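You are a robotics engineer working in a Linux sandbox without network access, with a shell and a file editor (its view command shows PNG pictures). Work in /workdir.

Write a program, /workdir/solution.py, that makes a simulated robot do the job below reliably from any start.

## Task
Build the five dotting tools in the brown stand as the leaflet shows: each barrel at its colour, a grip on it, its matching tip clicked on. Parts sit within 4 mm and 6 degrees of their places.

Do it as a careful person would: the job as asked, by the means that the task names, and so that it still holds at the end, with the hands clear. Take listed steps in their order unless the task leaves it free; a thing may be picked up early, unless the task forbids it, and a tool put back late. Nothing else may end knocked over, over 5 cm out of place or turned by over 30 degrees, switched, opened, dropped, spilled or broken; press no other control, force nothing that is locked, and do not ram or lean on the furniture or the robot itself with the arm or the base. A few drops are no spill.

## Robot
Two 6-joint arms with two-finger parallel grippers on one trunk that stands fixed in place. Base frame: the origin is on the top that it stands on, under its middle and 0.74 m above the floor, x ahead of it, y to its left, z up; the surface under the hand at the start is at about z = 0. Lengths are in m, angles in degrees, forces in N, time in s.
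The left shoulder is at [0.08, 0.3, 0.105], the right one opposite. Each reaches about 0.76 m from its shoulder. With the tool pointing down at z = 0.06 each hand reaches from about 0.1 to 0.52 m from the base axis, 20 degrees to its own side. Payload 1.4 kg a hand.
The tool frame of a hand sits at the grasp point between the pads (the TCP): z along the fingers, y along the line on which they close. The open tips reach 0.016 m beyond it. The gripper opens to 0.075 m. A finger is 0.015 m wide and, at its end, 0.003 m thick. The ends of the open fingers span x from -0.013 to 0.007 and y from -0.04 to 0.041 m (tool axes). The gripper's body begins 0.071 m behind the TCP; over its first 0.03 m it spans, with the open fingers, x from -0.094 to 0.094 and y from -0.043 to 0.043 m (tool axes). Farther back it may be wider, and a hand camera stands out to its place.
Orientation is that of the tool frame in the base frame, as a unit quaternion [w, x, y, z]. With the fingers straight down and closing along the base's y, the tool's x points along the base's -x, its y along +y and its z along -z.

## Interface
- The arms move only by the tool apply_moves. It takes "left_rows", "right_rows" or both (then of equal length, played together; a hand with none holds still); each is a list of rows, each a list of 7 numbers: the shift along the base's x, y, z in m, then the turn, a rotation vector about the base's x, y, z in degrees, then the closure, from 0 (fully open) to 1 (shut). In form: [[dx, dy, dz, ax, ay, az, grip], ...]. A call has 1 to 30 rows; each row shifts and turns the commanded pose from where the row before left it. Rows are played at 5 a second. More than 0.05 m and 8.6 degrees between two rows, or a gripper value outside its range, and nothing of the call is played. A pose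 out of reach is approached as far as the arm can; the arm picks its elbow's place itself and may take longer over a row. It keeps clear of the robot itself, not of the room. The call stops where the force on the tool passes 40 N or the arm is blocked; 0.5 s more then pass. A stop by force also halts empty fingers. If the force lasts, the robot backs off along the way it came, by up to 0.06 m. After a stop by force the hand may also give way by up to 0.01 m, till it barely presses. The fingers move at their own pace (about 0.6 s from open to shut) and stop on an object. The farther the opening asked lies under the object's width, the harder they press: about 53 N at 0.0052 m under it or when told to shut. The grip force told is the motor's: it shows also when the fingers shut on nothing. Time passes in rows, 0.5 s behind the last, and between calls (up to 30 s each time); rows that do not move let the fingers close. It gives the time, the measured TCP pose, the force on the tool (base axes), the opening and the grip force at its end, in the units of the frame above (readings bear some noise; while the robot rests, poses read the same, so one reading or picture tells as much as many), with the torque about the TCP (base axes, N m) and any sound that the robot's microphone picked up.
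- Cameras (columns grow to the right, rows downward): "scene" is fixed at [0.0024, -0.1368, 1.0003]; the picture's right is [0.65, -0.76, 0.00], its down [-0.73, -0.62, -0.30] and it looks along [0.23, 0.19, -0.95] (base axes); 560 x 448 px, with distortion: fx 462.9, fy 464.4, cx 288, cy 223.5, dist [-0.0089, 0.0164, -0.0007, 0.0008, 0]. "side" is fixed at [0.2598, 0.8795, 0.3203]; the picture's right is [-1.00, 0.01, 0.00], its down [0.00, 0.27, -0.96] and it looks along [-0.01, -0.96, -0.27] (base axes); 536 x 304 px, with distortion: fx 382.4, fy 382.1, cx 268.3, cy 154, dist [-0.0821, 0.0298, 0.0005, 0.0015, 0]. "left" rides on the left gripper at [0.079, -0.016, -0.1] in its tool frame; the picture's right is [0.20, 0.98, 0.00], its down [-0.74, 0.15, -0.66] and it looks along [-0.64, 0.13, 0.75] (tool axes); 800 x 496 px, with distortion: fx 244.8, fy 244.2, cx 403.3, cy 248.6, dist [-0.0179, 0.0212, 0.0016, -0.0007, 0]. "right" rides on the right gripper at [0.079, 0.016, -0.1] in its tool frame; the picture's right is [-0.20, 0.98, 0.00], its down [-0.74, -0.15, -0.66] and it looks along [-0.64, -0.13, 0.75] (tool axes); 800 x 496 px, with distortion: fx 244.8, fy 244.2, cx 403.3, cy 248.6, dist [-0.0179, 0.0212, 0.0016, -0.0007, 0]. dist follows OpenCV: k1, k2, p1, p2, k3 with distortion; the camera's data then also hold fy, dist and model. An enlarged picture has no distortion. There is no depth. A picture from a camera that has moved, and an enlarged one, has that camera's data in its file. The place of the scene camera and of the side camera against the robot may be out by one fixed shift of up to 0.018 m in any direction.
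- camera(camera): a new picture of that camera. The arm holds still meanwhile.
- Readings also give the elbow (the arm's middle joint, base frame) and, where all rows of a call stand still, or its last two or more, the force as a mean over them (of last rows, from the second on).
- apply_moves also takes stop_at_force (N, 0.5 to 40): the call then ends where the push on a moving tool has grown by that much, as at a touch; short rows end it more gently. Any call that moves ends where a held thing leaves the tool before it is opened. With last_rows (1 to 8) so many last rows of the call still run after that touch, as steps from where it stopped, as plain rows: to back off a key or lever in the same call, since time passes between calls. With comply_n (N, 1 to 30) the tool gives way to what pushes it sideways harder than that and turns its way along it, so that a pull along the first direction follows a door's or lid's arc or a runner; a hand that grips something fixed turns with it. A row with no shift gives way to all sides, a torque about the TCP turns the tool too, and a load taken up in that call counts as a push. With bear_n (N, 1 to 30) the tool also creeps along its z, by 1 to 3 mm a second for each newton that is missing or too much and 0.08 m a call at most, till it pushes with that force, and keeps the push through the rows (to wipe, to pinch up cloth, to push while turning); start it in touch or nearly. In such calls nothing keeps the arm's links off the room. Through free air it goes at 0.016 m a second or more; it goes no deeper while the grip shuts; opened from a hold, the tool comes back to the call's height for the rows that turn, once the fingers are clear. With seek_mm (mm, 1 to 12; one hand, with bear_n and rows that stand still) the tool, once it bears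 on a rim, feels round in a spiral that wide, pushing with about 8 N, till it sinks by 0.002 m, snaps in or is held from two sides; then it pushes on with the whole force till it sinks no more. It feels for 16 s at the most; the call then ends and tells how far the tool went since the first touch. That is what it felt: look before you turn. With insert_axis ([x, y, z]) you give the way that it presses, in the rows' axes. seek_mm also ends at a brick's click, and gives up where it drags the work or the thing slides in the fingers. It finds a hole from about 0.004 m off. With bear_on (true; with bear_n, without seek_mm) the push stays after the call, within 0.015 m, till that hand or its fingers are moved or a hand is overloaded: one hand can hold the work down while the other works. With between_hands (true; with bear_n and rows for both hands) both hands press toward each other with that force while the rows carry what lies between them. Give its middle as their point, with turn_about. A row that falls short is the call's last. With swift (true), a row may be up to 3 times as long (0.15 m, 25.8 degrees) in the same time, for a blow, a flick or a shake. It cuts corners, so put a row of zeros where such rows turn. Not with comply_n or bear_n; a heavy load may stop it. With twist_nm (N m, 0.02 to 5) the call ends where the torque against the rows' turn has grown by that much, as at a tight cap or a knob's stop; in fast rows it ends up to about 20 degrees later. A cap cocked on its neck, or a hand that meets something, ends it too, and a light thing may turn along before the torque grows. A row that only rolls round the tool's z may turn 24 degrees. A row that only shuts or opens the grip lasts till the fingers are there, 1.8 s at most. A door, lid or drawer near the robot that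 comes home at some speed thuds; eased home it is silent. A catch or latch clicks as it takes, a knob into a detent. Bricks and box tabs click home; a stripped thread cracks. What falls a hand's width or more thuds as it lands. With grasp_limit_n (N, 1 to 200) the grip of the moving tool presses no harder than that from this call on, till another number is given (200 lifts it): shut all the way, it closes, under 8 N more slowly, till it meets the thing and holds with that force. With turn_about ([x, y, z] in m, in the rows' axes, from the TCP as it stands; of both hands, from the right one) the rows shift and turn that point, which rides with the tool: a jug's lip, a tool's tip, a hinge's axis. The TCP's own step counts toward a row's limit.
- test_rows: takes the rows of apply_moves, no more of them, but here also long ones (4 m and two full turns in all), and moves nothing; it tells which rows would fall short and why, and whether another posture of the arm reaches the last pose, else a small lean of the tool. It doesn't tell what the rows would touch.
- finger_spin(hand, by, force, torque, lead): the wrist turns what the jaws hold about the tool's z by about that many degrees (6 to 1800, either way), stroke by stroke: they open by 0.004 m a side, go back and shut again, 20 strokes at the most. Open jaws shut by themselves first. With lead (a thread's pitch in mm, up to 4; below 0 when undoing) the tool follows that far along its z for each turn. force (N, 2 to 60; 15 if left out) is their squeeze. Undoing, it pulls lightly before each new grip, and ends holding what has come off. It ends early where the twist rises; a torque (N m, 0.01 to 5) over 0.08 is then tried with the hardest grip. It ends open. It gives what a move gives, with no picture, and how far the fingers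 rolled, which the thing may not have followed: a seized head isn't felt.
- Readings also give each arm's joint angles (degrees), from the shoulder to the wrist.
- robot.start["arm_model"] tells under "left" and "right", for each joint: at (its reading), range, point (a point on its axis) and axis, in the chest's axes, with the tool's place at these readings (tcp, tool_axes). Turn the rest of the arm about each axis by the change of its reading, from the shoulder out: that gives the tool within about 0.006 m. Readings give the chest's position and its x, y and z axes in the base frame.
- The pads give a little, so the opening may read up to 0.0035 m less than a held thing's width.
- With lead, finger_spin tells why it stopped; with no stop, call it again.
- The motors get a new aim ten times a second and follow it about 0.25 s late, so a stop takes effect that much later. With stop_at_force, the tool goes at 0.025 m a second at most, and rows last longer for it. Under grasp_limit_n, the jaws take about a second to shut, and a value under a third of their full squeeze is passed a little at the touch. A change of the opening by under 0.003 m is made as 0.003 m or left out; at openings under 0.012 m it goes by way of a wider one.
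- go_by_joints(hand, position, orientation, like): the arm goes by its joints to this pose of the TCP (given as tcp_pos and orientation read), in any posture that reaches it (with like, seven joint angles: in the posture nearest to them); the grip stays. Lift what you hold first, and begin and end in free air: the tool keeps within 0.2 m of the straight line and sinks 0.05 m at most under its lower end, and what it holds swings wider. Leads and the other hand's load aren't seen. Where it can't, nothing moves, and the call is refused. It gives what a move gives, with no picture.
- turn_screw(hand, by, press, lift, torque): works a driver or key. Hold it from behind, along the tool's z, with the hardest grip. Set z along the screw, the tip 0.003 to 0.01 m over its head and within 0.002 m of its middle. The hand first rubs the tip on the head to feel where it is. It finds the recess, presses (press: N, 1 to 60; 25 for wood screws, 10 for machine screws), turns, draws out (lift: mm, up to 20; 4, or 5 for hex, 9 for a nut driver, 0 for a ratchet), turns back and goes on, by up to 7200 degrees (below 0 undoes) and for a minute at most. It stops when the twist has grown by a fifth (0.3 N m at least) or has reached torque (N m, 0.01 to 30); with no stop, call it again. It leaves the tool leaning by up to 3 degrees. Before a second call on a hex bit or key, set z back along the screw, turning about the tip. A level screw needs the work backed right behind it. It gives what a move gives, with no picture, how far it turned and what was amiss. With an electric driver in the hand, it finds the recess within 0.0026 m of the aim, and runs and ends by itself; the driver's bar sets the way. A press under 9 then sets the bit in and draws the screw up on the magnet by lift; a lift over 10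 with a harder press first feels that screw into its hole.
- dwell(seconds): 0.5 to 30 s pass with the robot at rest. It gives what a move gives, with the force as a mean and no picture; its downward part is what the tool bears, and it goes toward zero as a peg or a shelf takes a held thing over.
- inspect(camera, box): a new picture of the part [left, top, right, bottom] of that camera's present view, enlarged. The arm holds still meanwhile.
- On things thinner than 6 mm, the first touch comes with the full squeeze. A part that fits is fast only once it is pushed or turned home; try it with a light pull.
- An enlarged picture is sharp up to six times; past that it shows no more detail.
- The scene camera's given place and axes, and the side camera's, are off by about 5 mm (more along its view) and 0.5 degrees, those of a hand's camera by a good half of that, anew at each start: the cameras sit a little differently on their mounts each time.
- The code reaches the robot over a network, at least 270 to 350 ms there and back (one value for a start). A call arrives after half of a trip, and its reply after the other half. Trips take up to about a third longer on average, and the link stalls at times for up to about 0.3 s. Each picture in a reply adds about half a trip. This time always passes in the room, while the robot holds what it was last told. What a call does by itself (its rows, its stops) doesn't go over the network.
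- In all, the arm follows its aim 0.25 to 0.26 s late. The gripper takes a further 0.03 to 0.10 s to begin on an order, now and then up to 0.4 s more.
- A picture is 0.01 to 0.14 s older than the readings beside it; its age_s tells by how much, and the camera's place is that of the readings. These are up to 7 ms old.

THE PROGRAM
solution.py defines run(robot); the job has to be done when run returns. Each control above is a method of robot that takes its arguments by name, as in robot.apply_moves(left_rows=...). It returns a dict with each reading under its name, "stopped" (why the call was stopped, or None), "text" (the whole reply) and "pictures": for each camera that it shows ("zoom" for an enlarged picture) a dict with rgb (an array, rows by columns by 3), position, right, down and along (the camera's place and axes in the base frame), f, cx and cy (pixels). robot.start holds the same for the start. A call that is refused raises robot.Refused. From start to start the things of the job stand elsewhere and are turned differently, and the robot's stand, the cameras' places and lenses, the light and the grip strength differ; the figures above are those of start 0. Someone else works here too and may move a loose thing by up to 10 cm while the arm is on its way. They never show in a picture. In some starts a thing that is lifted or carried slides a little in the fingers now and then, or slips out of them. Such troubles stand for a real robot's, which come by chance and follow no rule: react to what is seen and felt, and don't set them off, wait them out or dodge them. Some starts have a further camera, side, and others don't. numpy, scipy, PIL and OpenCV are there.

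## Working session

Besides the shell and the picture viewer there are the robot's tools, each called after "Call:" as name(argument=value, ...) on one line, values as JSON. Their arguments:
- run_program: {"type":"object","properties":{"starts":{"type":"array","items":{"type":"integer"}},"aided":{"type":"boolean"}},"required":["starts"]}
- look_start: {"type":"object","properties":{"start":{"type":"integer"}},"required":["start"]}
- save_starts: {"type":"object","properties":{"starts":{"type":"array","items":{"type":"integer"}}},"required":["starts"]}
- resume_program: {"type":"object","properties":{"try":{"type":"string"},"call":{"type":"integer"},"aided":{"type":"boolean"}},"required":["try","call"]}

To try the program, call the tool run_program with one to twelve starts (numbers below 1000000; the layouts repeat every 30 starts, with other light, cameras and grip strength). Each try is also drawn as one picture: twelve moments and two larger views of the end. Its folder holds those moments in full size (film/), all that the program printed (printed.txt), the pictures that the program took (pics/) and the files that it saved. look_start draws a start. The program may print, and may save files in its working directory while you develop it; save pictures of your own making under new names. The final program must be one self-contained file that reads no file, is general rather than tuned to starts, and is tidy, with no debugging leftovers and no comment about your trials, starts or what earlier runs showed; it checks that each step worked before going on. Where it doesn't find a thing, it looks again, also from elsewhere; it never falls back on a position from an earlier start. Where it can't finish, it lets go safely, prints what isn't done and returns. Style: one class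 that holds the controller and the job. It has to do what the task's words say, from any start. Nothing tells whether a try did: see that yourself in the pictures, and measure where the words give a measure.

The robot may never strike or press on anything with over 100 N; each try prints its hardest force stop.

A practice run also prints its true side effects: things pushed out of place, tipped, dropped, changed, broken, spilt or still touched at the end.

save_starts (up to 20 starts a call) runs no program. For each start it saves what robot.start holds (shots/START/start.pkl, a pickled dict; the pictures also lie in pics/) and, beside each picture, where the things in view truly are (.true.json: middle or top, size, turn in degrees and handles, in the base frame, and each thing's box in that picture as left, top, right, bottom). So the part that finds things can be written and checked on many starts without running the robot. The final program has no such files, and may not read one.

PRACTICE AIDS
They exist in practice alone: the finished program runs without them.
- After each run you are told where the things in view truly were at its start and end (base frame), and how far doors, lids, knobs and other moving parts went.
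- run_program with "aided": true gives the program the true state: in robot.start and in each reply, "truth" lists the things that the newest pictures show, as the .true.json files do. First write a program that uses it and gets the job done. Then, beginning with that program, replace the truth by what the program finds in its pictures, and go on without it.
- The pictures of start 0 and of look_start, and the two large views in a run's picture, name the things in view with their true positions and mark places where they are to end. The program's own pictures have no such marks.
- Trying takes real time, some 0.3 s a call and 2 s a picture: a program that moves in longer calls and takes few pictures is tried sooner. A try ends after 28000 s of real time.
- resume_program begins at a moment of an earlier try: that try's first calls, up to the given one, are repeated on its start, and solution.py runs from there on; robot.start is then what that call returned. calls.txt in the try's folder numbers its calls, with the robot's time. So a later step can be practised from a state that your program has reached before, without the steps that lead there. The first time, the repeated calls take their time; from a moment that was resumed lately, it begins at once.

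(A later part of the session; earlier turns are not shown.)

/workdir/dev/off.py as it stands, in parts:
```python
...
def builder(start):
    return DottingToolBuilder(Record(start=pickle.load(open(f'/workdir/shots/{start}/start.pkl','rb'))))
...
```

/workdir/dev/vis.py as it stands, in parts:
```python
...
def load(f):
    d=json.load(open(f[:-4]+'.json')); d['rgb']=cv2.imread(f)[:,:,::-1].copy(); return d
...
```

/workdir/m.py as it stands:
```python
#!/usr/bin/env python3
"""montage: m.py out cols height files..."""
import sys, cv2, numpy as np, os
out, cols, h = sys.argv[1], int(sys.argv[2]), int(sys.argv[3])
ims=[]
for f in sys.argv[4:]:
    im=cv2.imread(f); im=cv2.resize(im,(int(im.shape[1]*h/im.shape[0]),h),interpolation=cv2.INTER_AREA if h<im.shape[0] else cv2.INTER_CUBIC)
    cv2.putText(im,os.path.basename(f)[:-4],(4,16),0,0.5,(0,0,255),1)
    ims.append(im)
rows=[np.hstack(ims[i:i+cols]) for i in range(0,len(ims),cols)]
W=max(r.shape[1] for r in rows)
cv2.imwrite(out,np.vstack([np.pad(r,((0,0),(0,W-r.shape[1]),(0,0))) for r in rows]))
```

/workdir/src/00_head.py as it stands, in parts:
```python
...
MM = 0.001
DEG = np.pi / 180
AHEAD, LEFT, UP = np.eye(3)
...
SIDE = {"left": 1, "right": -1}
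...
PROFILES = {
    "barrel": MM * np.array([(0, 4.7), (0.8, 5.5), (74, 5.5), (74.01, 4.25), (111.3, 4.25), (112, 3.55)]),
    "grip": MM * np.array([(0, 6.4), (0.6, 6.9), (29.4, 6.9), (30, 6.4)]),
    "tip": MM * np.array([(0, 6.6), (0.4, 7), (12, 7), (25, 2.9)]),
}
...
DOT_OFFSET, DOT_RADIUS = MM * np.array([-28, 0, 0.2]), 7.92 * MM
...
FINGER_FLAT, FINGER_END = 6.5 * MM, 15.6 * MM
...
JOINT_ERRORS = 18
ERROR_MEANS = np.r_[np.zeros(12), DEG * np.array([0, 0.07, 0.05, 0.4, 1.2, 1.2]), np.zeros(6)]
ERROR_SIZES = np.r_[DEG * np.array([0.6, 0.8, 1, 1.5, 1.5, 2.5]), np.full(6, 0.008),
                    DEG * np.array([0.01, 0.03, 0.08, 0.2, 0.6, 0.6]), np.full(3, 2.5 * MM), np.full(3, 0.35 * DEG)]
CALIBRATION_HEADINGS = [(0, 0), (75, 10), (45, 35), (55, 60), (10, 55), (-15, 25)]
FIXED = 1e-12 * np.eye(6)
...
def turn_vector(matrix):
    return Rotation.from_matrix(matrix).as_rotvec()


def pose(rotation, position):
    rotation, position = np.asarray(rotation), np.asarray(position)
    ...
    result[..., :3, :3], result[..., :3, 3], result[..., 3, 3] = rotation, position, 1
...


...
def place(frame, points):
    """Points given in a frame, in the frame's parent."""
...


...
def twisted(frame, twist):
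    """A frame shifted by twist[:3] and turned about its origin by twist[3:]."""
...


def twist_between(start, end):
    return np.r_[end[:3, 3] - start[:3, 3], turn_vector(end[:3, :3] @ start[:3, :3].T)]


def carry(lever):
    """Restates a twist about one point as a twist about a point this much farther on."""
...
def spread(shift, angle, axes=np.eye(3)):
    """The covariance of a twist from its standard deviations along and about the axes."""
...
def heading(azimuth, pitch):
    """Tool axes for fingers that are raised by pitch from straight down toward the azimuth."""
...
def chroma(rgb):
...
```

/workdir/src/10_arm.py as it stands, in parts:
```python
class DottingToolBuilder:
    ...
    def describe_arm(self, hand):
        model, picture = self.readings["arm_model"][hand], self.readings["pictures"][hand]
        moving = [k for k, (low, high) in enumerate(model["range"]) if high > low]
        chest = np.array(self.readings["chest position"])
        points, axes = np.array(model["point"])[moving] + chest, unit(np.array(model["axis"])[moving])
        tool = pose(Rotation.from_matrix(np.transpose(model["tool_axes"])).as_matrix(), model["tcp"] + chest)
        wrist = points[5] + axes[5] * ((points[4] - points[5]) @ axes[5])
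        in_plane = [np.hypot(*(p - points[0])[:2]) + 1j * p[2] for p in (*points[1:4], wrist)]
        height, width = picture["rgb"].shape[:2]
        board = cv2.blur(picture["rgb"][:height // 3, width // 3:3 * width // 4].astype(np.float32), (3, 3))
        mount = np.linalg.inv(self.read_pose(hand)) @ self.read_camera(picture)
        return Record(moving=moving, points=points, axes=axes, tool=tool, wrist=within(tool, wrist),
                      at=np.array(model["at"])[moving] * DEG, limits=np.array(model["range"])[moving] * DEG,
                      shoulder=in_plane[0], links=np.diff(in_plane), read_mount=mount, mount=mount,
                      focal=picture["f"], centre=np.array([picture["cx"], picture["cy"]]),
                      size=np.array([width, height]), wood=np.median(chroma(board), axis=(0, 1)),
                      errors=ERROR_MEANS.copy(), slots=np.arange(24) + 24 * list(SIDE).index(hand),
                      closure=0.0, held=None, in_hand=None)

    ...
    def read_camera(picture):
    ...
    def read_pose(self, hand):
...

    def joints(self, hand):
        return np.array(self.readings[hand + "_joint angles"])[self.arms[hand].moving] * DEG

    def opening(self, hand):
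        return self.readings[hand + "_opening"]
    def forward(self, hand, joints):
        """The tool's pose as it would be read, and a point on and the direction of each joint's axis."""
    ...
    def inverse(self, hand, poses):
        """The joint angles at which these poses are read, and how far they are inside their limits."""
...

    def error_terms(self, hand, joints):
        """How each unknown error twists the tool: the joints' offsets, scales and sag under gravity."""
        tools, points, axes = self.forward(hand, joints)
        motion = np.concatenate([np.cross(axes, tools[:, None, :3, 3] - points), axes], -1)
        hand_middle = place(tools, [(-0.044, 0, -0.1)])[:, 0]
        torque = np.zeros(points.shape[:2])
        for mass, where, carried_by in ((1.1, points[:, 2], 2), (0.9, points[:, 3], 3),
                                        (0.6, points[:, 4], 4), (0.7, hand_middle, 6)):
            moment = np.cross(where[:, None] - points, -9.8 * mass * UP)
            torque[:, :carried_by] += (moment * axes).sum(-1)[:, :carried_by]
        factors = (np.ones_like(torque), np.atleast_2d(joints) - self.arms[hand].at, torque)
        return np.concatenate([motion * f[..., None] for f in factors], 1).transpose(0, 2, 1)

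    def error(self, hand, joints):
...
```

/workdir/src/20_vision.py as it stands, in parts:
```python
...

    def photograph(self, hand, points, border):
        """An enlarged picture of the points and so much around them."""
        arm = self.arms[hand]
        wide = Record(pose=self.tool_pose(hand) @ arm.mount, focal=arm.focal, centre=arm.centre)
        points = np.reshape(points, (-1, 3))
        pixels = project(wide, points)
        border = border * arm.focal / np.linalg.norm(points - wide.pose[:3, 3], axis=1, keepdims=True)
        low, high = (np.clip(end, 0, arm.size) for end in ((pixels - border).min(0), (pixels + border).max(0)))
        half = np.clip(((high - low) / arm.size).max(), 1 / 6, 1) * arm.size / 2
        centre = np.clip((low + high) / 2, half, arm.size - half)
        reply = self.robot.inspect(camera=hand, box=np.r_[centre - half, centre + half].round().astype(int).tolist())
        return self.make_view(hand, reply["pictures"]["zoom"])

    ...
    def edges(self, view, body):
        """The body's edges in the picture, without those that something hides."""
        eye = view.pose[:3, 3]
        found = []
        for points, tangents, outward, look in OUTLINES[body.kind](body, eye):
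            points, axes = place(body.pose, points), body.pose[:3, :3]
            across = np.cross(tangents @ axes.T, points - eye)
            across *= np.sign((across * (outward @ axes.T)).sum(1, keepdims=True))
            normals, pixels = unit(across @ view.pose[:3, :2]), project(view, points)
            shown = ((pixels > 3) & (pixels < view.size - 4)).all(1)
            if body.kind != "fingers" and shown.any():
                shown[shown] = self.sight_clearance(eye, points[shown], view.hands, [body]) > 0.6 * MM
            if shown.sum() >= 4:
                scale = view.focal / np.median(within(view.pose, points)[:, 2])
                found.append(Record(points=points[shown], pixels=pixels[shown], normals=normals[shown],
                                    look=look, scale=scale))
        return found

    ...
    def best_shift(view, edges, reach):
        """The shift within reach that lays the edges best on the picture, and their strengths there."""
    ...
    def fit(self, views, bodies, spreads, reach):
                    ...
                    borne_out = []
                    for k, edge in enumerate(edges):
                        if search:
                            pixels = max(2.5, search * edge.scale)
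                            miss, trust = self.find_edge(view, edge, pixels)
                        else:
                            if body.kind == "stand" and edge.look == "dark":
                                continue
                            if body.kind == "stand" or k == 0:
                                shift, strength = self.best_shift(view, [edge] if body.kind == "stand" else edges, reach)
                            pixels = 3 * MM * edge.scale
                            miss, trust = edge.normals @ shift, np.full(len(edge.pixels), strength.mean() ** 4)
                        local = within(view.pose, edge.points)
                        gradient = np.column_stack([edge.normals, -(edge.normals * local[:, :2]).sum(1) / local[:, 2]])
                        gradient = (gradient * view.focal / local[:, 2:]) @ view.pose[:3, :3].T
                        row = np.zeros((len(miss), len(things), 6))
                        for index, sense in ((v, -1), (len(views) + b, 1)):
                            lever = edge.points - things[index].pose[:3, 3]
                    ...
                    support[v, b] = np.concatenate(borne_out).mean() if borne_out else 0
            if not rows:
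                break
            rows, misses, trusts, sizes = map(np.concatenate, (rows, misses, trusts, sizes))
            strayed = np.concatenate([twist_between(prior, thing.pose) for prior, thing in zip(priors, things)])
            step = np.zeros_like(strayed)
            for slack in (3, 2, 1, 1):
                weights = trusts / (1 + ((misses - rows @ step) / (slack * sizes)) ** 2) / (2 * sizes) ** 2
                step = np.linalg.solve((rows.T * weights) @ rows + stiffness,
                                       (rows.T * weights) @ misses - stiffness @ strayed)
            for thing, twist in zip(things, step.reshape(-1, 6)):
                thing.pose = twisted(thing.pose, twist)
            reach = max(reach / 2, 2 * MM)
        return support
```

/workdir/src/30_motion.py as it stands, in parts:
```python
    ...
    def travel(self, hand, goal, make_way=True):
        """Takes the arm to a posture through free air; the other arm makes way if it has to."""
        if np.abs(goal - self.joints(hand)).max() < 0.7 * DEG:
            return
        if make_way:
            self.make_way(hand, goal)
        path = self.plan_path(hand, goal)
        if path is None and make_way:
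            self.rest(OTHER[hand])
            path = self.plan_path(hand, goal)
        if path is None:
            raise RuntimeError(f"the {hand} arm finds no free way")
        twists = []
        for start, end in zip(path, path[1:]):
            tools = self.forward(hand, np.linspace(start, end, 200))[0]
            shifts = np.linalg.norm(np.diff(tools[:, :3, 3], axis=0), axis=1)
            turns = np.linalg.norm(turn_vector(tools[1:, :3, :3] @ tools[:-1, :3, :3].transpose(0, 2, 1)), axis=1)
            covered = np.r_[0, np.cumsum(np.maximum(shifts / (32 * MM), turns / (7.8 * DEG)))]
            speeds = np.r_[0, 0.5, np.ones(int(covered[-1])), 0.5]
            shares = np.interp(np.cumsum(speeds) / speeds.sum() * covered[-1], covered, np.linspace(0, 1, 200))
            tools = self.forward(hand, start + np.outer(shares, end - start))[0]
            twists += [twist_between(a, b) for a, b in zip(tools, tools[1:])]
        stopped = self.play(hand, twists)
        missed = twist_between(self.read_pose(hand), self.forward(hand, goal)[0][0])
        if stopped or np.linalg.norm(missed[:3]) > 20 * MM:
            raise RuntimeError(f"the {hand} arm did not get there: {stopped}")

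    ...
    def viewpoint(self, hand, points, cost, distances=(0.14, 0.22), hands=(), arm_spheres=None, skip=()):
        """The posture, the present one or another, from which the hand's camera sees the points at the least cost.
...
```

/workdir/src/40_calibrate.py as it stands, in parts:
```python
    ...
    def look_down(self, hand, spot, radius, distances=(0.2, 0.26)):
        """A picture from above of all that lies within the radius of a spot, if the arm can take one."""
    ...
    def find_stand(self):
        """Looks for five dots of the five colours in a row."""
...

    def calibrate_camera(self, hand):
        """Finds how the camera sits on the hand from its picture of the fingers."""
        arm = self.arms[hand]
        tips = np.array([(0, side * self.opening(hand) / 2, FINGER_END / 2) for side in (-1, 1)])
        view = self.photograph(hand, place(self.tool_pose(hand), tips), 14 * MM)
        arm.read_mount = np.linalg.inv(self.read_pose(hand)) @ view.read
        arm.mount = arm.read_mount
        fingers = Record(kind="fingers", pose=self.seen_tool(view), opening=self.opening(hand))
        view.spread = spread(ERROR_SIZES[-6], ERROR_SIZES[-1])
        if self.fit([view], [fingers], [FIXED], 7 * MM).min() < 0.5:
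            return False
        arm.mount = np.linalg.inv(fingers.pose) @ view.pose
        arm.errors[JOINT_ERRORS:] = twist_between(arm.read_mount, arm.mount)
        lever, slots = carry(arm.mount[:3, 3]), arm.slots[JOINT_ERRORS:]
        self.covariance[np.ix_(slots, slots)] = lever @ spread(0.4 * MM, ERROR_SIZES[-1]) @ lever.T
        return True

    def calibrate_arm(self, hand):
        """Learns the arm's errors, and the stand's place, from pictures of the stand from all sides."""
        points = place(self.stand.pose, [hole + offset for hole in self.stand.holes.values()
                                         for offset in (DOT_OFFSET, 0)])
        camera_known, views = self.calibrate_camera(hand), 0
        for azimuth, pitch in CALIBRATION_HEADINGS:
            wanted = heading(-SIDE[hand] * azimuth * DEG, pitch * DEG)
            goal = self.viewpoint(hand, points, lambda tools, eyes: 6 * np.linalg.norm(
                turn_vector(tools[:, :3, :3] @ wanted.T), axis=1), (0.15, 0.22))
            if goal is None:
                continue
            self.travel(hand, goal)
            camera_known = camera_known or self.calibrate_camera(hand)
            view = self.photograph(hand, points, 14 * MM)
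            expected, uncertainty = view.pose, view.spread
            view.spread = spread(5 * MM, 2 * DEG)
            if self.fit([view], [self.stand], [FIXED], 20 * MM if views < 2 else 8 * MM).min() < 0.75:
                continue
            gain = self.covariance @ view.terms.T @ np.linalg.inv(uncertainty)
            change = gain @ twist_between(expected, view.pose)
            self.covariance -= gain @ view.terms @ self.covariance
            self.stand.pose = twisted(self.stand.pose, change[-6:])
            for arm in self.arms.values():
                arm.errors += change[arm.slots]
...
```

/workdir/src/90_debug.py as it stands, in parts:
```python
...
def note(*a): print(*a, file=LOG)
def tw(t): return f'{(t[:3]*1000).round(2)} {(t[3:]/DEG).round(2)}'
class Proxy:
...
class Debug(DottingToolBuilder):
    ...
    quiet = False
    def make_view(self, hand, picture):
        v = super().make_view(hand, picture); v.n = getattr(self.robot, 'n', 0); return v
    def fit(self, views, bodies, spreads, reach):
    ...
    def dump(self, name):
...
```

```bash
cd /workdir && python3 - <<'E'
p='src/00_head.py'; s=open(p).read()
s=s.replace('[0.6, 0.8, 1, 1.5, 1.5, 2.5]','[0.7, 0.7, 1, 3, 2, 3]')
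s=s.replace('''    return np.r_[end[:3, 3] - start[:3, 3], turn_vector(end[:3, :3] @ start[:3, :3].T)]''','''    rotation = end[..., :3, :3] @ np.swapaxes(start[..., :3, :3], -1, -2)
    return np.concatenate([end[..., :3, 3] - start[..., :3, 3], turn_vector(rotation)], -1)''')
open(p,'w').write(s)

p='src/10_arm.py'; s=open(p).read()
a=s.index('    def error_terms')
s=s[:a]+'''    def error_factors(self, hand, joints):
        """By how much each joint is off for a unit of its offset, of its scale's error and of its sag."""
        tools, points, axes = self.forward(hand, joints)
        hand_middle = place(tools, [(-0.044, 0, -0.1)])[:, 0]
        torque = np.zeros(points.shape[:2])
        for mass, where, carried_by in ((1.1, points[:, 2], 2), (0.9, points[:, 3], 3),
                                        (0.6, points[:, 4], 4), (0.7, hand_middle, 6)):
            moment = np.cross(where[:, None] - points, -9.8 * mass * UP)
            torque[:, :carried_by] += (moment * axes).sum(-1)[:, :carried_by]
        return np.stack([np.ones_like(torque), np.atleast_2d(joints) - self.arms[hand].at, torque], 1)

    def joint_errors(self, hand, joints):
        return (self.error_factors(hand, joints) * self.arms[hand].errors[:JOINT_ERRORS].reshape(3, 6)).sum(1)

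    def true_forward(self, hand, joints):
        """As forward, but where the arm truly is, as well as the calibration knows."""
        return self.forward(hand, joints + self.joint_errors(hand, joints))

    def tool_pose(self, hand):
        return self.true_forward(hand, self.joints(hand))[0][0]

    def reach(self, hand, poses):
        """The joint readings at which the tool truly has these poses, and their margins."""
        true, margin = self.inverse(hand, poses)
        joints = true - self.joint_errors(hand, true - self.joint_errors(hand, true))
        limits = self.arms[hand].limits
        return joints, np.where(margin == -1, -1, np.minimum(joints - limits[:, 0], limits[:, 1] - joints).min(1))
'''
s=s.replace('''    def joints(self, hand):
        return np.array(self.readings[hand + "_joint angles"])[self.arms[hand].moving] * DEG
''','''    def joints(self, hand):
        """The joint readings, taken from the tool's pose, which is told more finely."""
        return self.inverse(hand, self.read_pose(hand))[0][0]
''')
s=s.replace('Record(moving=moving, points','Record(points')
open(p,'w').write(s)

p='src/20_vision.py'; s=open(p).read()
a=s.index('    def make_view'); b=s.index('    def photograph')
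s=s[:a]+'''    def camera_model(self, hand, joints):
        """Where a camera is expected, how each unknown of the calibration twists it, and what is left to chance."""
        arm = self.arms[hand]
        tool, points, axes = (value[0] for value in self.true_forward(hand, joints))
        camera = tool @ arm.mount
        motion = np.hstack([np.cross(axes, camera[:3, 3] - points), axes]).T
        terms = np.zeros((6, len(self.covariance)))
        terms[:, arm.slots] = np.hstack([*(motion * factors for factors in self.error_factors(hand, joints)[0]),
                                         np.kron(np.eye(2), tool[:3, :3])])
        if self.stand:
            terms[:, -6:] = -carry(camera[:3, 3] - self.stand.pose[:3, 3])
        return camera, terms, spread(0.3 * MM, 0.1 * DEG) + (0.12 * DEG) ** 2 * motion @ motion.T

    def make_view(self, hand, picture):
        arm = self.arms[hand]
        read = self.read_camera(picture)
        joints = self.inverse(hand, read @ np.linalg.inv(arm.read_mount))[0][0]
        camera, terms, noise = self.camera_model(hand, joints)
        rgb = cv2.GaussianBlur(picture["rgb"].astype(np.float32), (0, 0), 0.8)
        return Record(hand=hand, read=read, joints=joints, pose=camera, spread=terms @ self.covariance @ terms.T + noise,
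                      focal=picture["f"], centre=np.array([picture["cx"], picture["cy"]]), size=np.array(rgb.shape[1::-1]),
                      hands=[(self.tool_pose(name), self.opening(name)) for name in self.arms],
                      rgb=rgb, light=np.log(rgb + 8), chroma=chroma(rgb) - np.float32(arm.wood), members={})

'''+s[b:]
s=s.replace('''                            if body.kind == "stand" or k == 0:
                                shift, strength = self.best_shift(view, [edge] if body.kind == "stand" else edges, reach)''','''                            if body.kind not in PROFILES or k == 0:
                                shift, strength = self.best_shift(view, edges if body.kind in PROFILES else [edge], reach)''')
s=s.replace('''                step = np.linalg.solve((rows.T * weights) @ rows + stiffness,
                                       (rows.T * weights) @ misses - stiffness @ strayed)
            for thing, twist in zip(things, step.reshape(-1, 6)):
                thing.pose = twisted(thing.pose, twist)
''','''                covariance = np.linalg.inv((rows.T * weights) @ rows + stiffness)
                step = covariance @ ((rows.T * weights) @ misses - stiffness @ strayed)
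            for k, thing in enumerate(things):
                own = slice(6 * k, 6 * k + 6)
                thing.pose, thing.doubt = twisted(thing.pose, step[own]), covariance[own, own]
''')
open(p,'w').write(s)

p='src/30_motion.py'; s=open(p).read()
s=s.replace('''        tools, points, axes = self.forward(hand, joints)
        tools = twisted(tools, self.error(hand, joints))
''','''        tools, points, _ = self.true_forward(hand, joints)
''')
s=s.replace('''            shifts = np.linalg.norm(np.diff(tools[:, :3, 3], axis=0), axis=1)
            turns = np.linalg.norm(turn_vector(tools[1:, :3, :3] @ tools[:-1, :3, :3].transpose(0, 2, 1)), axis=1)
''','''            shifts, turns = np.linalg.norm(twist_between(tools[:-1], tools[1:]).reshape(-1, 2, 3), axis=2).T
''').replace('twists += [twist_between(a, b) for a, b in zip(tools, tools[1:])]','twists += list(twist_between(tools[:-1], tools[1:]))')
open(p,'w').write(s)

p='src/40_calibrate.py'; s=open(p).read()
a=s.index('    def calibrate_camera')
s=s[:a]+'''    def calibrate_camera(self, hand):
        """Finds how the camera sits on the hand from its picture of the fingers."""
        arm = self.arms[hand]
        tips = np.array([(0, side * self.opening(hand) / 2, FINGER_END / 2) for side in (-1, 1)])
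        view = self.photograph(hand, place(self.tool_pose(hand), tips), 14 * MM)
        arm.read_mount = np.linalg.inv(self.read_pose(hand)) @ view.read
        view.pose, view.spread = arm.read_mount, spread(ERROR_SIZES[-6], ERROR_SIZES[-1])
        fingers = Record(kind="fingers", pose=np.eye(4), opening=self.opening(hand))
        if self.fit([view], [fingers], [FIXED], 7 * MM).min() < 0.7:
            return False
        arm.mount = view.pose
        arm.errors[JOINT_ERRORS:] = twist_between(arm.read_mount, arm.mount)
        slots = arm.slots[JOINT_ERRORS:]
        self.covariance[np.ix_(slots, slots)] = view.doubt + spread(0.4 * MM, 0.1 * DEG)
        return True

    def sight_stand(self, hand, azimuth, pitch):
        """Moves the hand to about this heading and measures where its camera is against the stand."""
        points = place(self.stand.pose, [hole + offset for hole in self.stand.holes.values()
                                         for offset in (DOT_OFFSET, 0)])

        def cost(tools, eyes):
            off = np.linalg.norm(turn_vector(tools[:, :3, :3] @ heading(azimuth, pitch).T), axis=1)
            return 6 * off + 20 * np.maximum(0.4 - eyes[:, 2], 0)

        goal = self.viewpoint(hand, points, cost, (0.15, 0.22))
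        if goal is None:
            return None
        self.travel(hand, goal)
        camera, terms, _ = self.camera_model(hand, self.joints(hand))
        terms = carry(self.stand.pose[:3, 3] - camera[:3, 3])[:3] @ terms
        reach = np.clip(2.5 * np.sqrt(np.trace(terms @ self.covariance @ terms.T)), 8 * MM, 45 * MM)
        view = self.photograph(hand, points, 8 * MM + reach / 2)
        for search in (reach, 4 * MM):
            view.spread = spread(30 * MM, 10 * DEG) if search < reach else 4 * view.spread
            support = self.fit([view], [self.stand], [FIXED], search).min()
        view.on_stand = np.linalg.inv(self.stand.pose) @ view.pose
        return view if support > 0.75 else None

    def calibrate(self):
        """Learns the arms' errors, and the stand's place, from pictures of the stand from all sides."""
        for hand in self.arms:
            if not any(self.calibrate_camera(hand) or self.look_down(hand, np.array([x, 0.3 * SIDE[hand], 0]), 0.05) is False
                       for x in (0.25, 0.35, 0.2, 0.3)):
                raise RuntimeError(f"the {hand} camera does not show its fingers")
        self.find_stand()
        stiffness, first_stand = np.linalg.inv(self.covariance), self.stand.pose
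        expected, views = np.concatenate([arm.errors for arm in self.arms.values()]), []
        for hand in self.arms:
            for azimuth, pitch in CALIBRATION_HEADINGS:
                view = self.sight_stand(hand, -SIDE[hand] * azimuth * DEG, pitch * DEG)
                views += [view] if view else []
                for _ in range(3):
                    strayed = np.r_[np.concatenate([arm.errors for arm in self.arms.values()]) - expected,
                                    twist_between(first_stand, self.stand.pose)]
                    information, pull = stiffness.copy(), -stiffness @ strayed
                    for view in views:
                        camera, terms, noise = self.camera_model(view.hand, view.joints)
                        weighted = terms.T @ np.linalg.inv(noise + view.doubt)
                        information += weighted @ terms
                        pull += weighted @ twist_between(camera, self.stand.pose @ view.on_stand)
                    self.covariance = np.linalg.inv(information)
                    change = self.covariance @ pull
                    self.stand.pose = twisted(self.stand.pose, change[-6:])
                    for arm in self.arms.values():
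                        arm.errors += change[arm.slots]
                        arm.mount = twisted(arm.read_mount, arm.errors[JOINT_ERRORS:])
            if sum(view.hand == hand for view in views) < 3:
                raise RuntimeError(f"the {hand} arm could not be calibrated")
        return views
'''
open(p,'w').write(s)
E
cat > dev/r1.py <<'E'
def run(robot):
    b = Debug(Proxy(robot))
    try:
        cv=b.calibrate()
        note('stand', b.stand.pose[:3,3]*1000, turn_vector(b.stand.pose[:3,:3])/DEG, np.sqrt(np.diag(b.covariance))[-6:-3]*1000)
        for h in b.arms: note('errors',h,b.arms[h].errors[:6]/DEG, b.arms[h].errors[6:12]*100, b.arms[h].errors[12:18]/DEG, tw(b.arms[h].errors[18:]))
        for v in cv:
            note('resid',v.hand,tw(twist_between(b.camera_model(v.hand,v.joints)[0],b.stand.pose@v.on_stand)),tw(np.sqrt(np.diag(v.doubt)))); v.rgb=v.light=v.chroma=v.members=None
        b.cv=cv
        views=[]
        for h,x,y in (('right',-.1,-.1),('right',.07,-.19),('right',-.1,-.25),('right',.07,-.35),('right',-.1,-.4),('left',0,.265)):
            v=b.look_down(h, place(b.stand.pose,[x,y,-.04]), 0.1)
            if v: v.rgb=v.rgb.astype('float16'); v.light=v.chroma=None; views.append(v)
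        b.views=views; b.dump('state')
    except Exception: note(traceback.format_exc()); print(traceback.format_exc())
E
./build.sh src/90_debug.py dev/r1.py
```

```text
986 solution.py
```

Call:
run_program(starts=[19,5,12,20])

```text
start 19: the program ran to its end; ended at 66 s after 41 calls; force stops 0; side effects: none; picture: runs/010_start19/film.png
truly, at the start (base frame, m): red tool barrel middle [0.269, 0.423, 0.024], turned 90.0 degrees; white ribbed grip middle [0.317, 0.021, 0.024], turned 178.0 degrees; yellow tool barrel middle [0.269, 0.507, 0.024], turned 90.0 degrees; white ribbed grip middle [0.298, -0.063, 0.024], turned -90.0 degrees; green tool barrel middle [0.269, 0.339, 0.024], turned 90.0 degrees; white ribbed grip middle [0.298, -0.105, 0.024], turned -90.0 degrees; blue tool barrel middle [0.269, 0.465, 0.024], turned 90.0 degrees; white ribbed grip middle [0.298, -0.147, 0.024], turned -90.0 degrees; purple tool barrel middle [0.269, 0.381, 0.024], turned 90.0 degrees; white ribbed grip middle [0.279, -0.239, 0.024], turned 6.0 degrees; red ball tip middle [0.192, -0.158, 0.014], turned 58.0 degrees; yellow ball tip middle [0.17, 0.012, 0.014], turned 57.0 degrees; green ball tip middle [0.177, -0.207, 0.014], turned -144.0 degrees; blue ball tip middle [0.157, -0.065, 0.014], turned 113.0 degrees; purple ball tip middle [0.233, -0.105, 0.029], turned -90.0 degrees; tool work board middle [0.298, 0.159, 0.012], turned -90.0 degrees
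truly, at the end (base frame, m): red tool barrel middle [0.269, 0.423, 0.024], turned 90.0 degrees; white ribbed grip middle [0.317, 0.021, 0.024], turned 178.0 degrees; yellow tool barrel middle [0.269, 0.507, 0.024], turned 90.0 degrees; white ribbed grip middle [0.298, -0.063, 0.024], turned -90.0 degrees; green tool barrel middle [0.269, 0.339, 0.024], turned 90.0 degrees; white ribbed grip middle [0.298, -0.105, 0.024], turned -90.0 degrees; blue tool barrel middle [0.269, 0.465, 0.024], turned 90.0 degrees; white ribbed grip middle [0.298, -0.147, 0.024], turned -90.0 degrees; purple tool barrel middle [0.269, 0.381, 0.024], turned 90.0 degrees; white ribbed grip middle [0.279, -0.239, 0.024], turned 6.0 degrees; red ball tip middle [0.192, -0.158, 0.014], turned 58.0 degrees; yellow ball tip middle [0.17, 0.012, 0.014], turned 57.0 degrees; green ball tip middle [0.177, -0.207, 0.014], turned -144.0 degrees; blue ball tip middle [0.157, -0.065, 0.014], turned 113.0 degrees; purple ball tip middle [0.233, -0.105, 0.029], turned -90.0 degrees; brown tool stand middle [0.258, 0.159, 0.029], turned -90.0 degrees

start 5: the program ran to its end; ended at 73 s after 41 calls; force stops 0; side effects: none; picture: runs/010_start5/film.png
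truly, at the start (base frame, m): red tool barrel middle [0.269, 0.323, 0.024], turned 90.0 degrees; white ribbed grip middle [0.323, -0.042, 0.024], turned -150.0 degrees; yellow tool barrel middle [0.269, 0.407, 0.024], turned 90.0 degrees; white ribbed grip middle [0.298, -0.163, 0.024], turned -90.0 degrees; green tool barrel middle [0.269, 0.239, 0.024], turned 90.0 degrees; white ribbed grip middle [0.353, -0.186, 0.024], turned 10.0 degrees; blue tool barrel middle [0.269, 0.365, 0.024], turned 90.0 degrees; white ribbed grip middle [0.298, -0.247, 0.024], turned -90.0 degrees; purple tool barrel middle [0.269, 0.281, 0.024], turned 90.0 degrees; white ribbed grip middle [0.34, -0.303, 0.024], turned -88.0 degrees; red ball tip middle [0.17, -0.231, 0.014], turned 173.0 degrees; yellow ball tip middle [0.14, -0.105, 0.009], turned -36.0 degrees; green ball tip middle [0.252, -0.299, 0.014], turned -4.0 degrees; blue ball tip middle [0.233, -0.163, 0.029], turned -90.0 degrees; purple ball tip middle [0.233, -0.205, 0.029], turned -90.0 degrees; tool work board middle [0.298, 0.059, 0.012], turned -90.0 degrees
truly, at the end (base frame, m): red tool barrel middle [0.269, 0.323, 0.024], turned 90.0 degrees; white ribbed grip middle [0.323, -0.042, 0.024], turned -150.0 degrees; yellow tool barrel middle [0.269, 0.407, 0.024], turned 90.0 degrees; white ribbed grip middle [0.298, -0.163, 0.024], turned -90.0 degrees; green tool barrel middle [0.269, 0.239, 0.024], turned 90.0 degrees; white ribbed grip middle [0.353, -0.186, 0.024], turned 10.0 degrees; blue tool barrel middle [0.269, 0.365, 0.024], turned 90.0 degrees; white ribbed grip middle [0.298, -0.247, 0.024], turned -90.0 degrees; purple tool barrel middle [0.269, 0.281, 0.024], turned 90.0 degrees;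 white ribbed grip middle [0.34, -0.303, 0.024], turned -88.0 degrees; red ball tip middle [0.17, -0.231, 0.014], turned 173.0 degrees; yellow ball tip middle [0.14, -0.105, 0.009], turned -36.0 degrees; green ball tip middle [0.252, -0.299, 0.014], turned -4.0 degrees; blue ball tip middle [0.233, -0.163, 0.029], turned -90.0 degrees; purple ball tip middle [0.233, -0.205, 0.029], turned -90.0 degrees; brown tool stand middle [0.258, 0.059, 0.029], turned -90.0 degrees

start 12: the program ran to its end; ended at 65 s after 41 calls; force stops 0; side effects: none; picture: runs/010_start12/film.png
truly, at the start (base frame, m): red tool barrel middle [0.269, 0.323, 0.024], turned 90.0 degrees; white ribbed grip middle [0.273, -0.125, 0.024], turned -15.0 degrees; yellow tool barrel middle [0.269, 0.407, 0.024], turned 90.0 degrees; white ribbed grip middle [0.318, -0.18, 0.024], turned 2.0 degrees; green tool barrel middle [0.269, 0.239, 0.024], turned 90.0 degrees; white ribbed grip middle [0.342, -0.229, 0.024], turned 134.0 degrees; blue tool barrel middle [0.269, 0.365, 0.024], turned 90.0 degrees; white ribbed grip middle [0.298, -0.247, 0.024], turned -90.0 degrees; purple tool barrel middle [0.269, 0.281, 0.024], turned 90.0 degrees; white ribbed grip middle [0.287, -0.319, 0.024], turned 151.0 degrees; red ball tip middle [0.203, -0.249, 0.014], turned 127.0 degrees; yellow ball tip middle [0.179, -0.078, 0.014], turned -76.0 degrees; green ball tip middle [0.221, -0.345, 0.013], turned -65.0 degrees; blue ball tip middle [0.181, -0.154, 0.014], turned 87.0 degrees; purple ball tip middle [0.233, -0.205, 0.029], turned -90.0 degrees; tool work board middle [0.298, 0.059, 0.012], turned -90.0 degrees
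truly, at the end (base frame, m): red tool barrel middle [0.269, 0.323, 0.024], turned 90.0 degrees; white ribbed grip middle [0.273, -0.125, 0.024], turned -15.0 degrees; yellow tool barrel middle [0.269, 0.407, 0.024], turned 90.0 degrees; white ribbed grip middle [0.318, -0.18, 0.024], turned 2.0 degrees; green tool barrel middle [0.269, 0.239, 0.024], turned 90.0 degrees; white ribbed grip middle [0.342, -0.229, 0.024], turned 134.0 degrees; blue tool barrel middle [0.269, 0.365, 0.024], turned 90.0 degrees; white ribbed grip middle [0.298, -0.247, 0.024], turned -90.0 degrees; purple tool barrel middle [0.269, 0.281, 0.024], turned 90.0 degrees; white ribbed grip middle [0.287, -0.319, 0.024], turned 151.0 degrees; red ball tip middle [0.203, -0.249, 0.014], turned 127.0 degrees; yellow ball tip middle [0.179, -0.078, 0.014], turned -76.0 degrees; green ball tip middle [0.221, -0.345, 0.013], turned -65.0 degrees; blue ball tip middle [0.181, -0.154, 0.014], turned 87.0 degrees; purple ball tip middle [0.233, -0.205, 0.029], turned -90.0 degrees; brown tool stand middle [0.258, 0.059, 0.029], turned -90.0 degrees

start 20: the program ran to its end; ended at 55 s after 26 calls; force stops 0; side effects: none; picture: runs/010_start20/film.png
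truly, at the start (base frame, m): red tool barrel middle [0.319, 0.373, 0.024], turned 90.0 degrees; white ribbed grip middle [0.341, -0.049, 0.024], turned -59.0 degrees; yellow tool barrel middle [0.319, 0.457, 0.024], turned 90.0 degrees; white ribbed grip middle [0.348, -0.113, 0.024], turned -90.0 degrees; green tool barrel middle [0.319, 0.289, 0.024], turned 90.0 degrees; white ribbed grip middle [0.38, -0.18, 0.024], turned -140.0 degrees; blue tool barrel middle [0.319, 0.415, 0.024], turned 90.0 degrees; white ribbed grip middle [0.348, -0.197, 0.024], turned -90.0 degrees; purple tool barrel middle [0.319, 0.331, 0.024], turned 90.0 degrees; white ribbed grip middle [0.389, -0.258, 0.024], turned -164.0 degrees; red ball tip middle [0.283, -0.197, 0.028], turned -90.0 degrees; yellow ball tip middle [0.206, -0.08, 0.014], turned 110.0 degrees; green ball tip middle [0.23, -0.245, 0.014], turned -82.0 degrees; blue ball tip middle [0.238, -0.127, 0.014], turned -133.0 degrees; purple ball tip middle [0.232, -0.178, 0.015], turned -116.0 degrees; tool work board middle [0.348, 0.109, 0.012], turned -90.0 degrees
truly, at the end (base frame, m): red tool barrel middle [0.319, 0.373, 0.024], turned 90.0 degrees; white ribbed grip middle [0.341, -0.049, 0.024], turned -59.0 degrees; yellow tool barrel middle [0.319, 0.457, 0.024], turned 90.0 degrees; white ribbed grip middle [0.348, -0.113, 0.024], turned -90.0 degrees; green tool barrel middle [0.319, 0.289, 0.024], turned 90.0 degrees; white ribbed grip middle [0.38, -0.18, 0.024], turned -140.0 degrees; blue tool barrel middle [0.319, 0.415, 0.024], turned 90.0 degrees; white ribbed grip middle [0.348, -0.197, 0.024], turned -90.0 degrees; purple tool barrel middle [0.319, 0.331, 0.024], turned 90.0 degrees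; white ribbed grip middle [0.389, -0.258, 0.024], turned -164.0 degrees; red ball tip middle [0.283, -0.197, 0.028], turned -90.0 degrees; yellow ball tip middle [0.206, -0.08, 0.014], turned 110.0 degrees; green ball tip middle [0.23, -0.245, 0.014], turned -82.0 degrees; blue ball tip middle [0.238, -0.127, 0.014], turned -133.0 degrees; purple ball tip middle [0.232, -0.178, 0.015], turned -116.0 degrees; brown tool stand middle [0.308, 0.109, 0.029], turned -90.0 degrees
Traceback (most recent call last):
  File "solution.py", line 975, in run
    cv=b.calibrate()
  File "solution.py", line 900, in calibrate
    self.find_stand()
    ~~~~~~~~~~~~~~~^^
  File "solution.py", line 853, in find_stand
    raise RuntimeError("the stand was not found")
RuntimeError: the stand was not found
```

```bash
cd /workdir/runs; for d in 010_*; do echo $d; grep -E "^stand|^errors|Error" $d/notes.txt | cut -c1-200; grep -E "'stand'|fingers" $d/notes.txt | sed 's/.*support//' | awk '{printf "%s ", $1}'; echo; done; grep resid 010_start5/notes.txt
```

```text
010_start12
stand [256.96  55.39  49.06] [-0.05  0.2  -0.76] [0.75 1.02 1.53]
errors left [ 0.79  0.08 -0.36  1.03  0.44  1.22] [-0.04 -0.44  0.39  0.35  0.1   0.04] [0.   0.06 0.04 0.38 1.21 1.2 ] [3.45 0.95 0.07] [-0.26 -0.11 -0.51]
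errors right [-0.61  0.44 -0.51  2.8  -0.11 -4.08] [-0.48 -0.89  0.37  0.46  0.19  0.3 ] [0.   0.06 0.04 0.38 1.21 1.2 ] [-2.51  0.96  3.05] [-0.12 -0.28 -0.  ]
[[0.85]] [[0.91]] [[0.97]] [[0.97]] [[1.0]] [[1.0]] [[1.0]] [[1.0]] [[0.99]] [[0.99]] [[1.0]] [[1.0]] [[1.0]] [[1.0]] [[0.97]] [[0.97]] [[1.0]] [[1.0]] [[1.0]] [[1.0]] [[0.99]] [[0.99]] [[1.0]] [[1.0]] [[1.0]] [[1.0]] 
010_start19
stand [262.76 166.29  48.23] [0.01 0.05 1.62] [0.79 0.98 1.46]
errors left [-1.11 -0.23 -0.09  0.92  1.43  0.54] [-0.35 -0.07  0.41  0.32  0.03 -0.05] [0.   0.06 0.05 0.36 1.17 1.2 ] [ 5.54 -3.34 -4.1 ] [-0.04 -0.2   0.  ]
errors right [ 1.26 -0.05 -0.89 -2.2  -0.98 -2.16] [ 0.16 -0.14  0.45  0.1   0.24 -0.03] [0.   0.07 0.02 0.38 1.18 1.2 ] [-0.16  0.11 -0.1 ] [ 0.07 -0.22  0.23]
[[0.84]] [[0.91]] [[0.96]] [[0.96]] [[1.0]] [[1.0]] [[0.97]] [[0.97]] [[0.99]] [[0.99]] [[0.99]] [[0.99]] [[0.99]] [[0.99]] [[0.99]] [[0.99]] [[1.0]] [[1.0]] [[0.99]] [[0.99]] [[0.99]] [[0.99]] [[1.0]] [[1.0]] [[1.0]] [[1.0]] 
010_start20
    raise RuntimeError("the stand was not found")
RuntimeError: the stand was not found
[[0.9]] [[0.91]] 
010_start5
stand [242.98  63.02  49.34] [0.01 0.14 0.57] [0.68 0.83 1.49]
errors left [-0.9   0.36  0.16  5.   -0.9  -4.86] [-0.19 -0.38  0.6   0.57 -0.03 -0.08] [0.   0.07 0.07 0.37 1.28 1.2 ] [0.36 0.51 3.4 ] [ 0.02 -0.38 -0.31]
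errors right [ 0.38  0.56 -0.14  3.78 -1.89 -0.81] [-0.23 -0.46  0.01  0.19  0.08  0.12] [0.   0.07 0.06 0.41 1.23 1.2 ] [-3.98  1.37  4.07] [-0.2  -0.05  0.08]
[[0.9]] [[0.91]] [[0.99]] [[0.99]] [[0.99]] [[0.99]] [[0.99]] [[0.98]] [[0.98]] [[0.98]] [[0.99]] [[0.99]] [[0.98]] [[0.99]] [[0.98]] [[0.98]] [[0.97]] [[0.97]] [[0.99]] [[0.98]] [[1.0]] [[1.0]] [[0.97]] [[0.97]] [[0.97]] [[0.97]] 
resid left [0.98 0.17 0.2 ] [-0.12 -0.04  0.25] [1.58 0.47 0.16] [0.14 0.52 0.04]
resid left [ 0.45  0.76 -0.02] [0.13 0.11 0.12] [1.58 0.76 0.65] [0.25 0.52 0.09]
resid left [0.45 0.12 0.11] [ 0.03  0.07 -0.01] [0.2  0.35 0.29] [0.07 0.11 0.1 ]
resid left [-0.35 -0.23 -0.01] [-0.04 -0.19 -0.09] [0.21 0.12 0.23] [0.05 0.08 0.07]
resid left [ 0.04 -0.13 -0.63] [ 0.1  -0.09 -0.08] [0.16 0.38 0.24] [0.06 0.09 0.11]
resid left [-0.84 -0.26  0.39] [ 0.02  0.13 -0.11] [0.21 0.2  0.26] [0.07 0.11 0.05]
resid right [-0.95  0.53  0.37] [ 0.05 -0.39 -0.14] [0.95 0.36 0.58] [0.13 0.28 0.06]
resid right [ 0.22 -0.26  0.33] [-0.1   0.02 -0.07] [0.39 0.45 0.43] [0.12 0.17 0.09]
resid right [-0.88  0.35  0.13] [-0.03 -0.05  0.18] [0.19 0.17 0.29] [0.06 0.1  0.06]
resid right [-0.03 -0.01 -0.38] [-0.07 -0.07  0.01] [0.3  0.16 0.3 ] [0.05 0.07 0.08]
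resid right [ 0.55 -0.14 -0.7 ] [-0.07 -0.01  0.01] [0.21 0.32 0.27] [0.07 0.1  0.09]
resid right [ 0.51 -0.1   0.16] [ 0.01  0.14 -0.02] [0.25 0.17 0.29] [0.07 0.12 0.05]
```

```bash
cd /workdir/dev && cat > c5.py <<'E'
from off import *
for st in (0,3,5,12,19,20):
    s=pickle.load(open(f'/workdir/shots/{st}/start.pkl','rb')); b=builder(st)
    for h in SIDE:
        a=b.arms[h]; print(st,h,'chest',s['chest position'],'J1',a.points[0]*1000,'J2',a.points[1]*1000,'tcp',np.array(s[h+'_tcp_pos'])*1000,(a.tool[:3,3]-s[h+'_tcp_pos'])*1000,'links',abs(a.links)*1000,a.wrist*1000, a.at/DEG)
E
python3 c5.py; ../m.py ../v/a.png 4 280 ../runs/010_start20/pics/*zoom.png
```

```text
0 left chest [0.0001, -0.0001, 0.1051] J1 [ 60.1 299.9  64.2] J2 [ 80.1 299.8 105.1] tcp [398.2 297.6 132. ] [0.1 0.  0.1] links [264.01 252.26  74.05] [ -44.06   -0.05 -166.3 ] [ 0.29 24.93 72.47 82.53 89.87  0.36]
0 right chest [0.0001, -0.0001, 0.1051] J1 [  60.1 -300.1   64.2] J2 [  80.1 -300.   105.1] tcp [ 398.6 -297.8  130.8] [ 0.  -0.1  0.1] links [264.01 252.23  73.96] [ -44.01    0.03 -166.37] [ 0.26 24.93 72.74 82.24 89.85  0.38]
3 left chest [0.0001, -0.0, 0.105] J1 [ 60.1 300.   64.1] J2 [ 80.1 299.9 105. ] tcp [398.5 297.8 131.1] [ 0.3 -0.1  0.2] links [264.   252.19  74.08] [ -44.05    0.07 -166.24] [ 0.22 24.98 72.56 82.34 89.75  0.31]
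3 right chest [0.0001, -0.0, 0.105] J1 [  60.1 -300.    64.1] J2 [  80.1 -299.9  105. ] tcp [ 398.7 -298.1  130.8] [ 0.  -0.2  0. ] links [264.01 252.22  74.01] [ -43.95   -0.01 -166.28] [ 0.19 24.89 72.79 82.16 89.9   0.39]
5 left chest [-0.0001, 0.0, 0.1051] J1 [ 59.9 300.   64.2] J2 [ 79.9 299.9 105.1] tcp [399.2 297.8 108.8] [-0.1  0.   0.2] links [264.02 252.24  73.93] [ -44.07   -0.01 -166.31] [ 0.27 24.53 78.27 76.86 89.9   0.37]
5 right chest [-0.0001, 0.0, 0.1051] J1 [  59.9 -300.    64.2] J2 [  79.9 -299.9  105.1] tcp [ 400.  -298.   130.1] [-0.1  0.   0.1] links [264.05 252.28  73.99] [ -44.04    0.02 -166.3 ] [ 0.21 24.97 72.8  81.82 89.81  0.31]
12 left chest [-0.0, -0.0, 0.1051] J1 [ 60.  300.   64.2] J2 [ 80.  299.9 105.1] tcp [399.  297.5 130.6] [-0.2  0.1 -0.1] links [264.06 252.29  74.02] [ -43.99    0.03 -166.35] [ 0.25 24.92 72.84 82.07 89.79  0.37]
12 right chest [-0.0, -0.0, 0.1051] J1 [  60.  -300.    64.2] J2 [  80.  -299.9  105.1] tcp [ 399.4 -297.8  130.4] [0.1 0.  0. ] links [264.01 252.29  73.96] [ -44.07   -0.02 -166.35] [ 0.23 24.89 72.87 81.86 89.84  0.52]
19 left chest [-0.0001, 0.0, 0.1052] J1 [ 59.9 300.   64.3] J2 [ 79.9 299.9 105.2] tcp [398.8 298.  126.1] [0.  0.  0.2] links [264.02 252.25  74.02] [ -44.01    0.01 -166.24] [ 0.23 24.83 73.94 81.04 89.87  0.35]
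19 right chest [-0.0001, 0.0, 0.1052] J1 [  59.9 -300.    64.3] J2 [  79.9 -299.9  105.2] tcp [ 397.3 -297.9  131.2] [-0.2  0.   0.2] links [264.06 252.23  74.01] [ -43.99    0.05 -166.3 ] [ 0.26 24.86 72.8  82.48 89.89  0.4 ]
20 left chest [-0.0, 0.0001, 0.1049] J1 [ 60.  300.1  64. ] J2 [ 80.  300.  104.9] tcp [397.2 298.  132.3] [ 0.  -0.1  0. ] links [264.01 252.18  74.07] [ -43.98   -0.   -166.27] [ 0.26 24.93 72.43 82.82 89.87  0.39]
20 right chest [-0.0, 0.0001, 0.1049] J1 [  60.  -299.9   64. ] J2 [  80.  -299.8  104.9] tcp [ 397.  -297.8  131.4] [ 0.   0.  -0.2] links [264.05 252.25  74.01] [ -44.07   -0.07 -166.3 ] [ 0.23 24.96 72.66 82.66 89.85  0.34]
```

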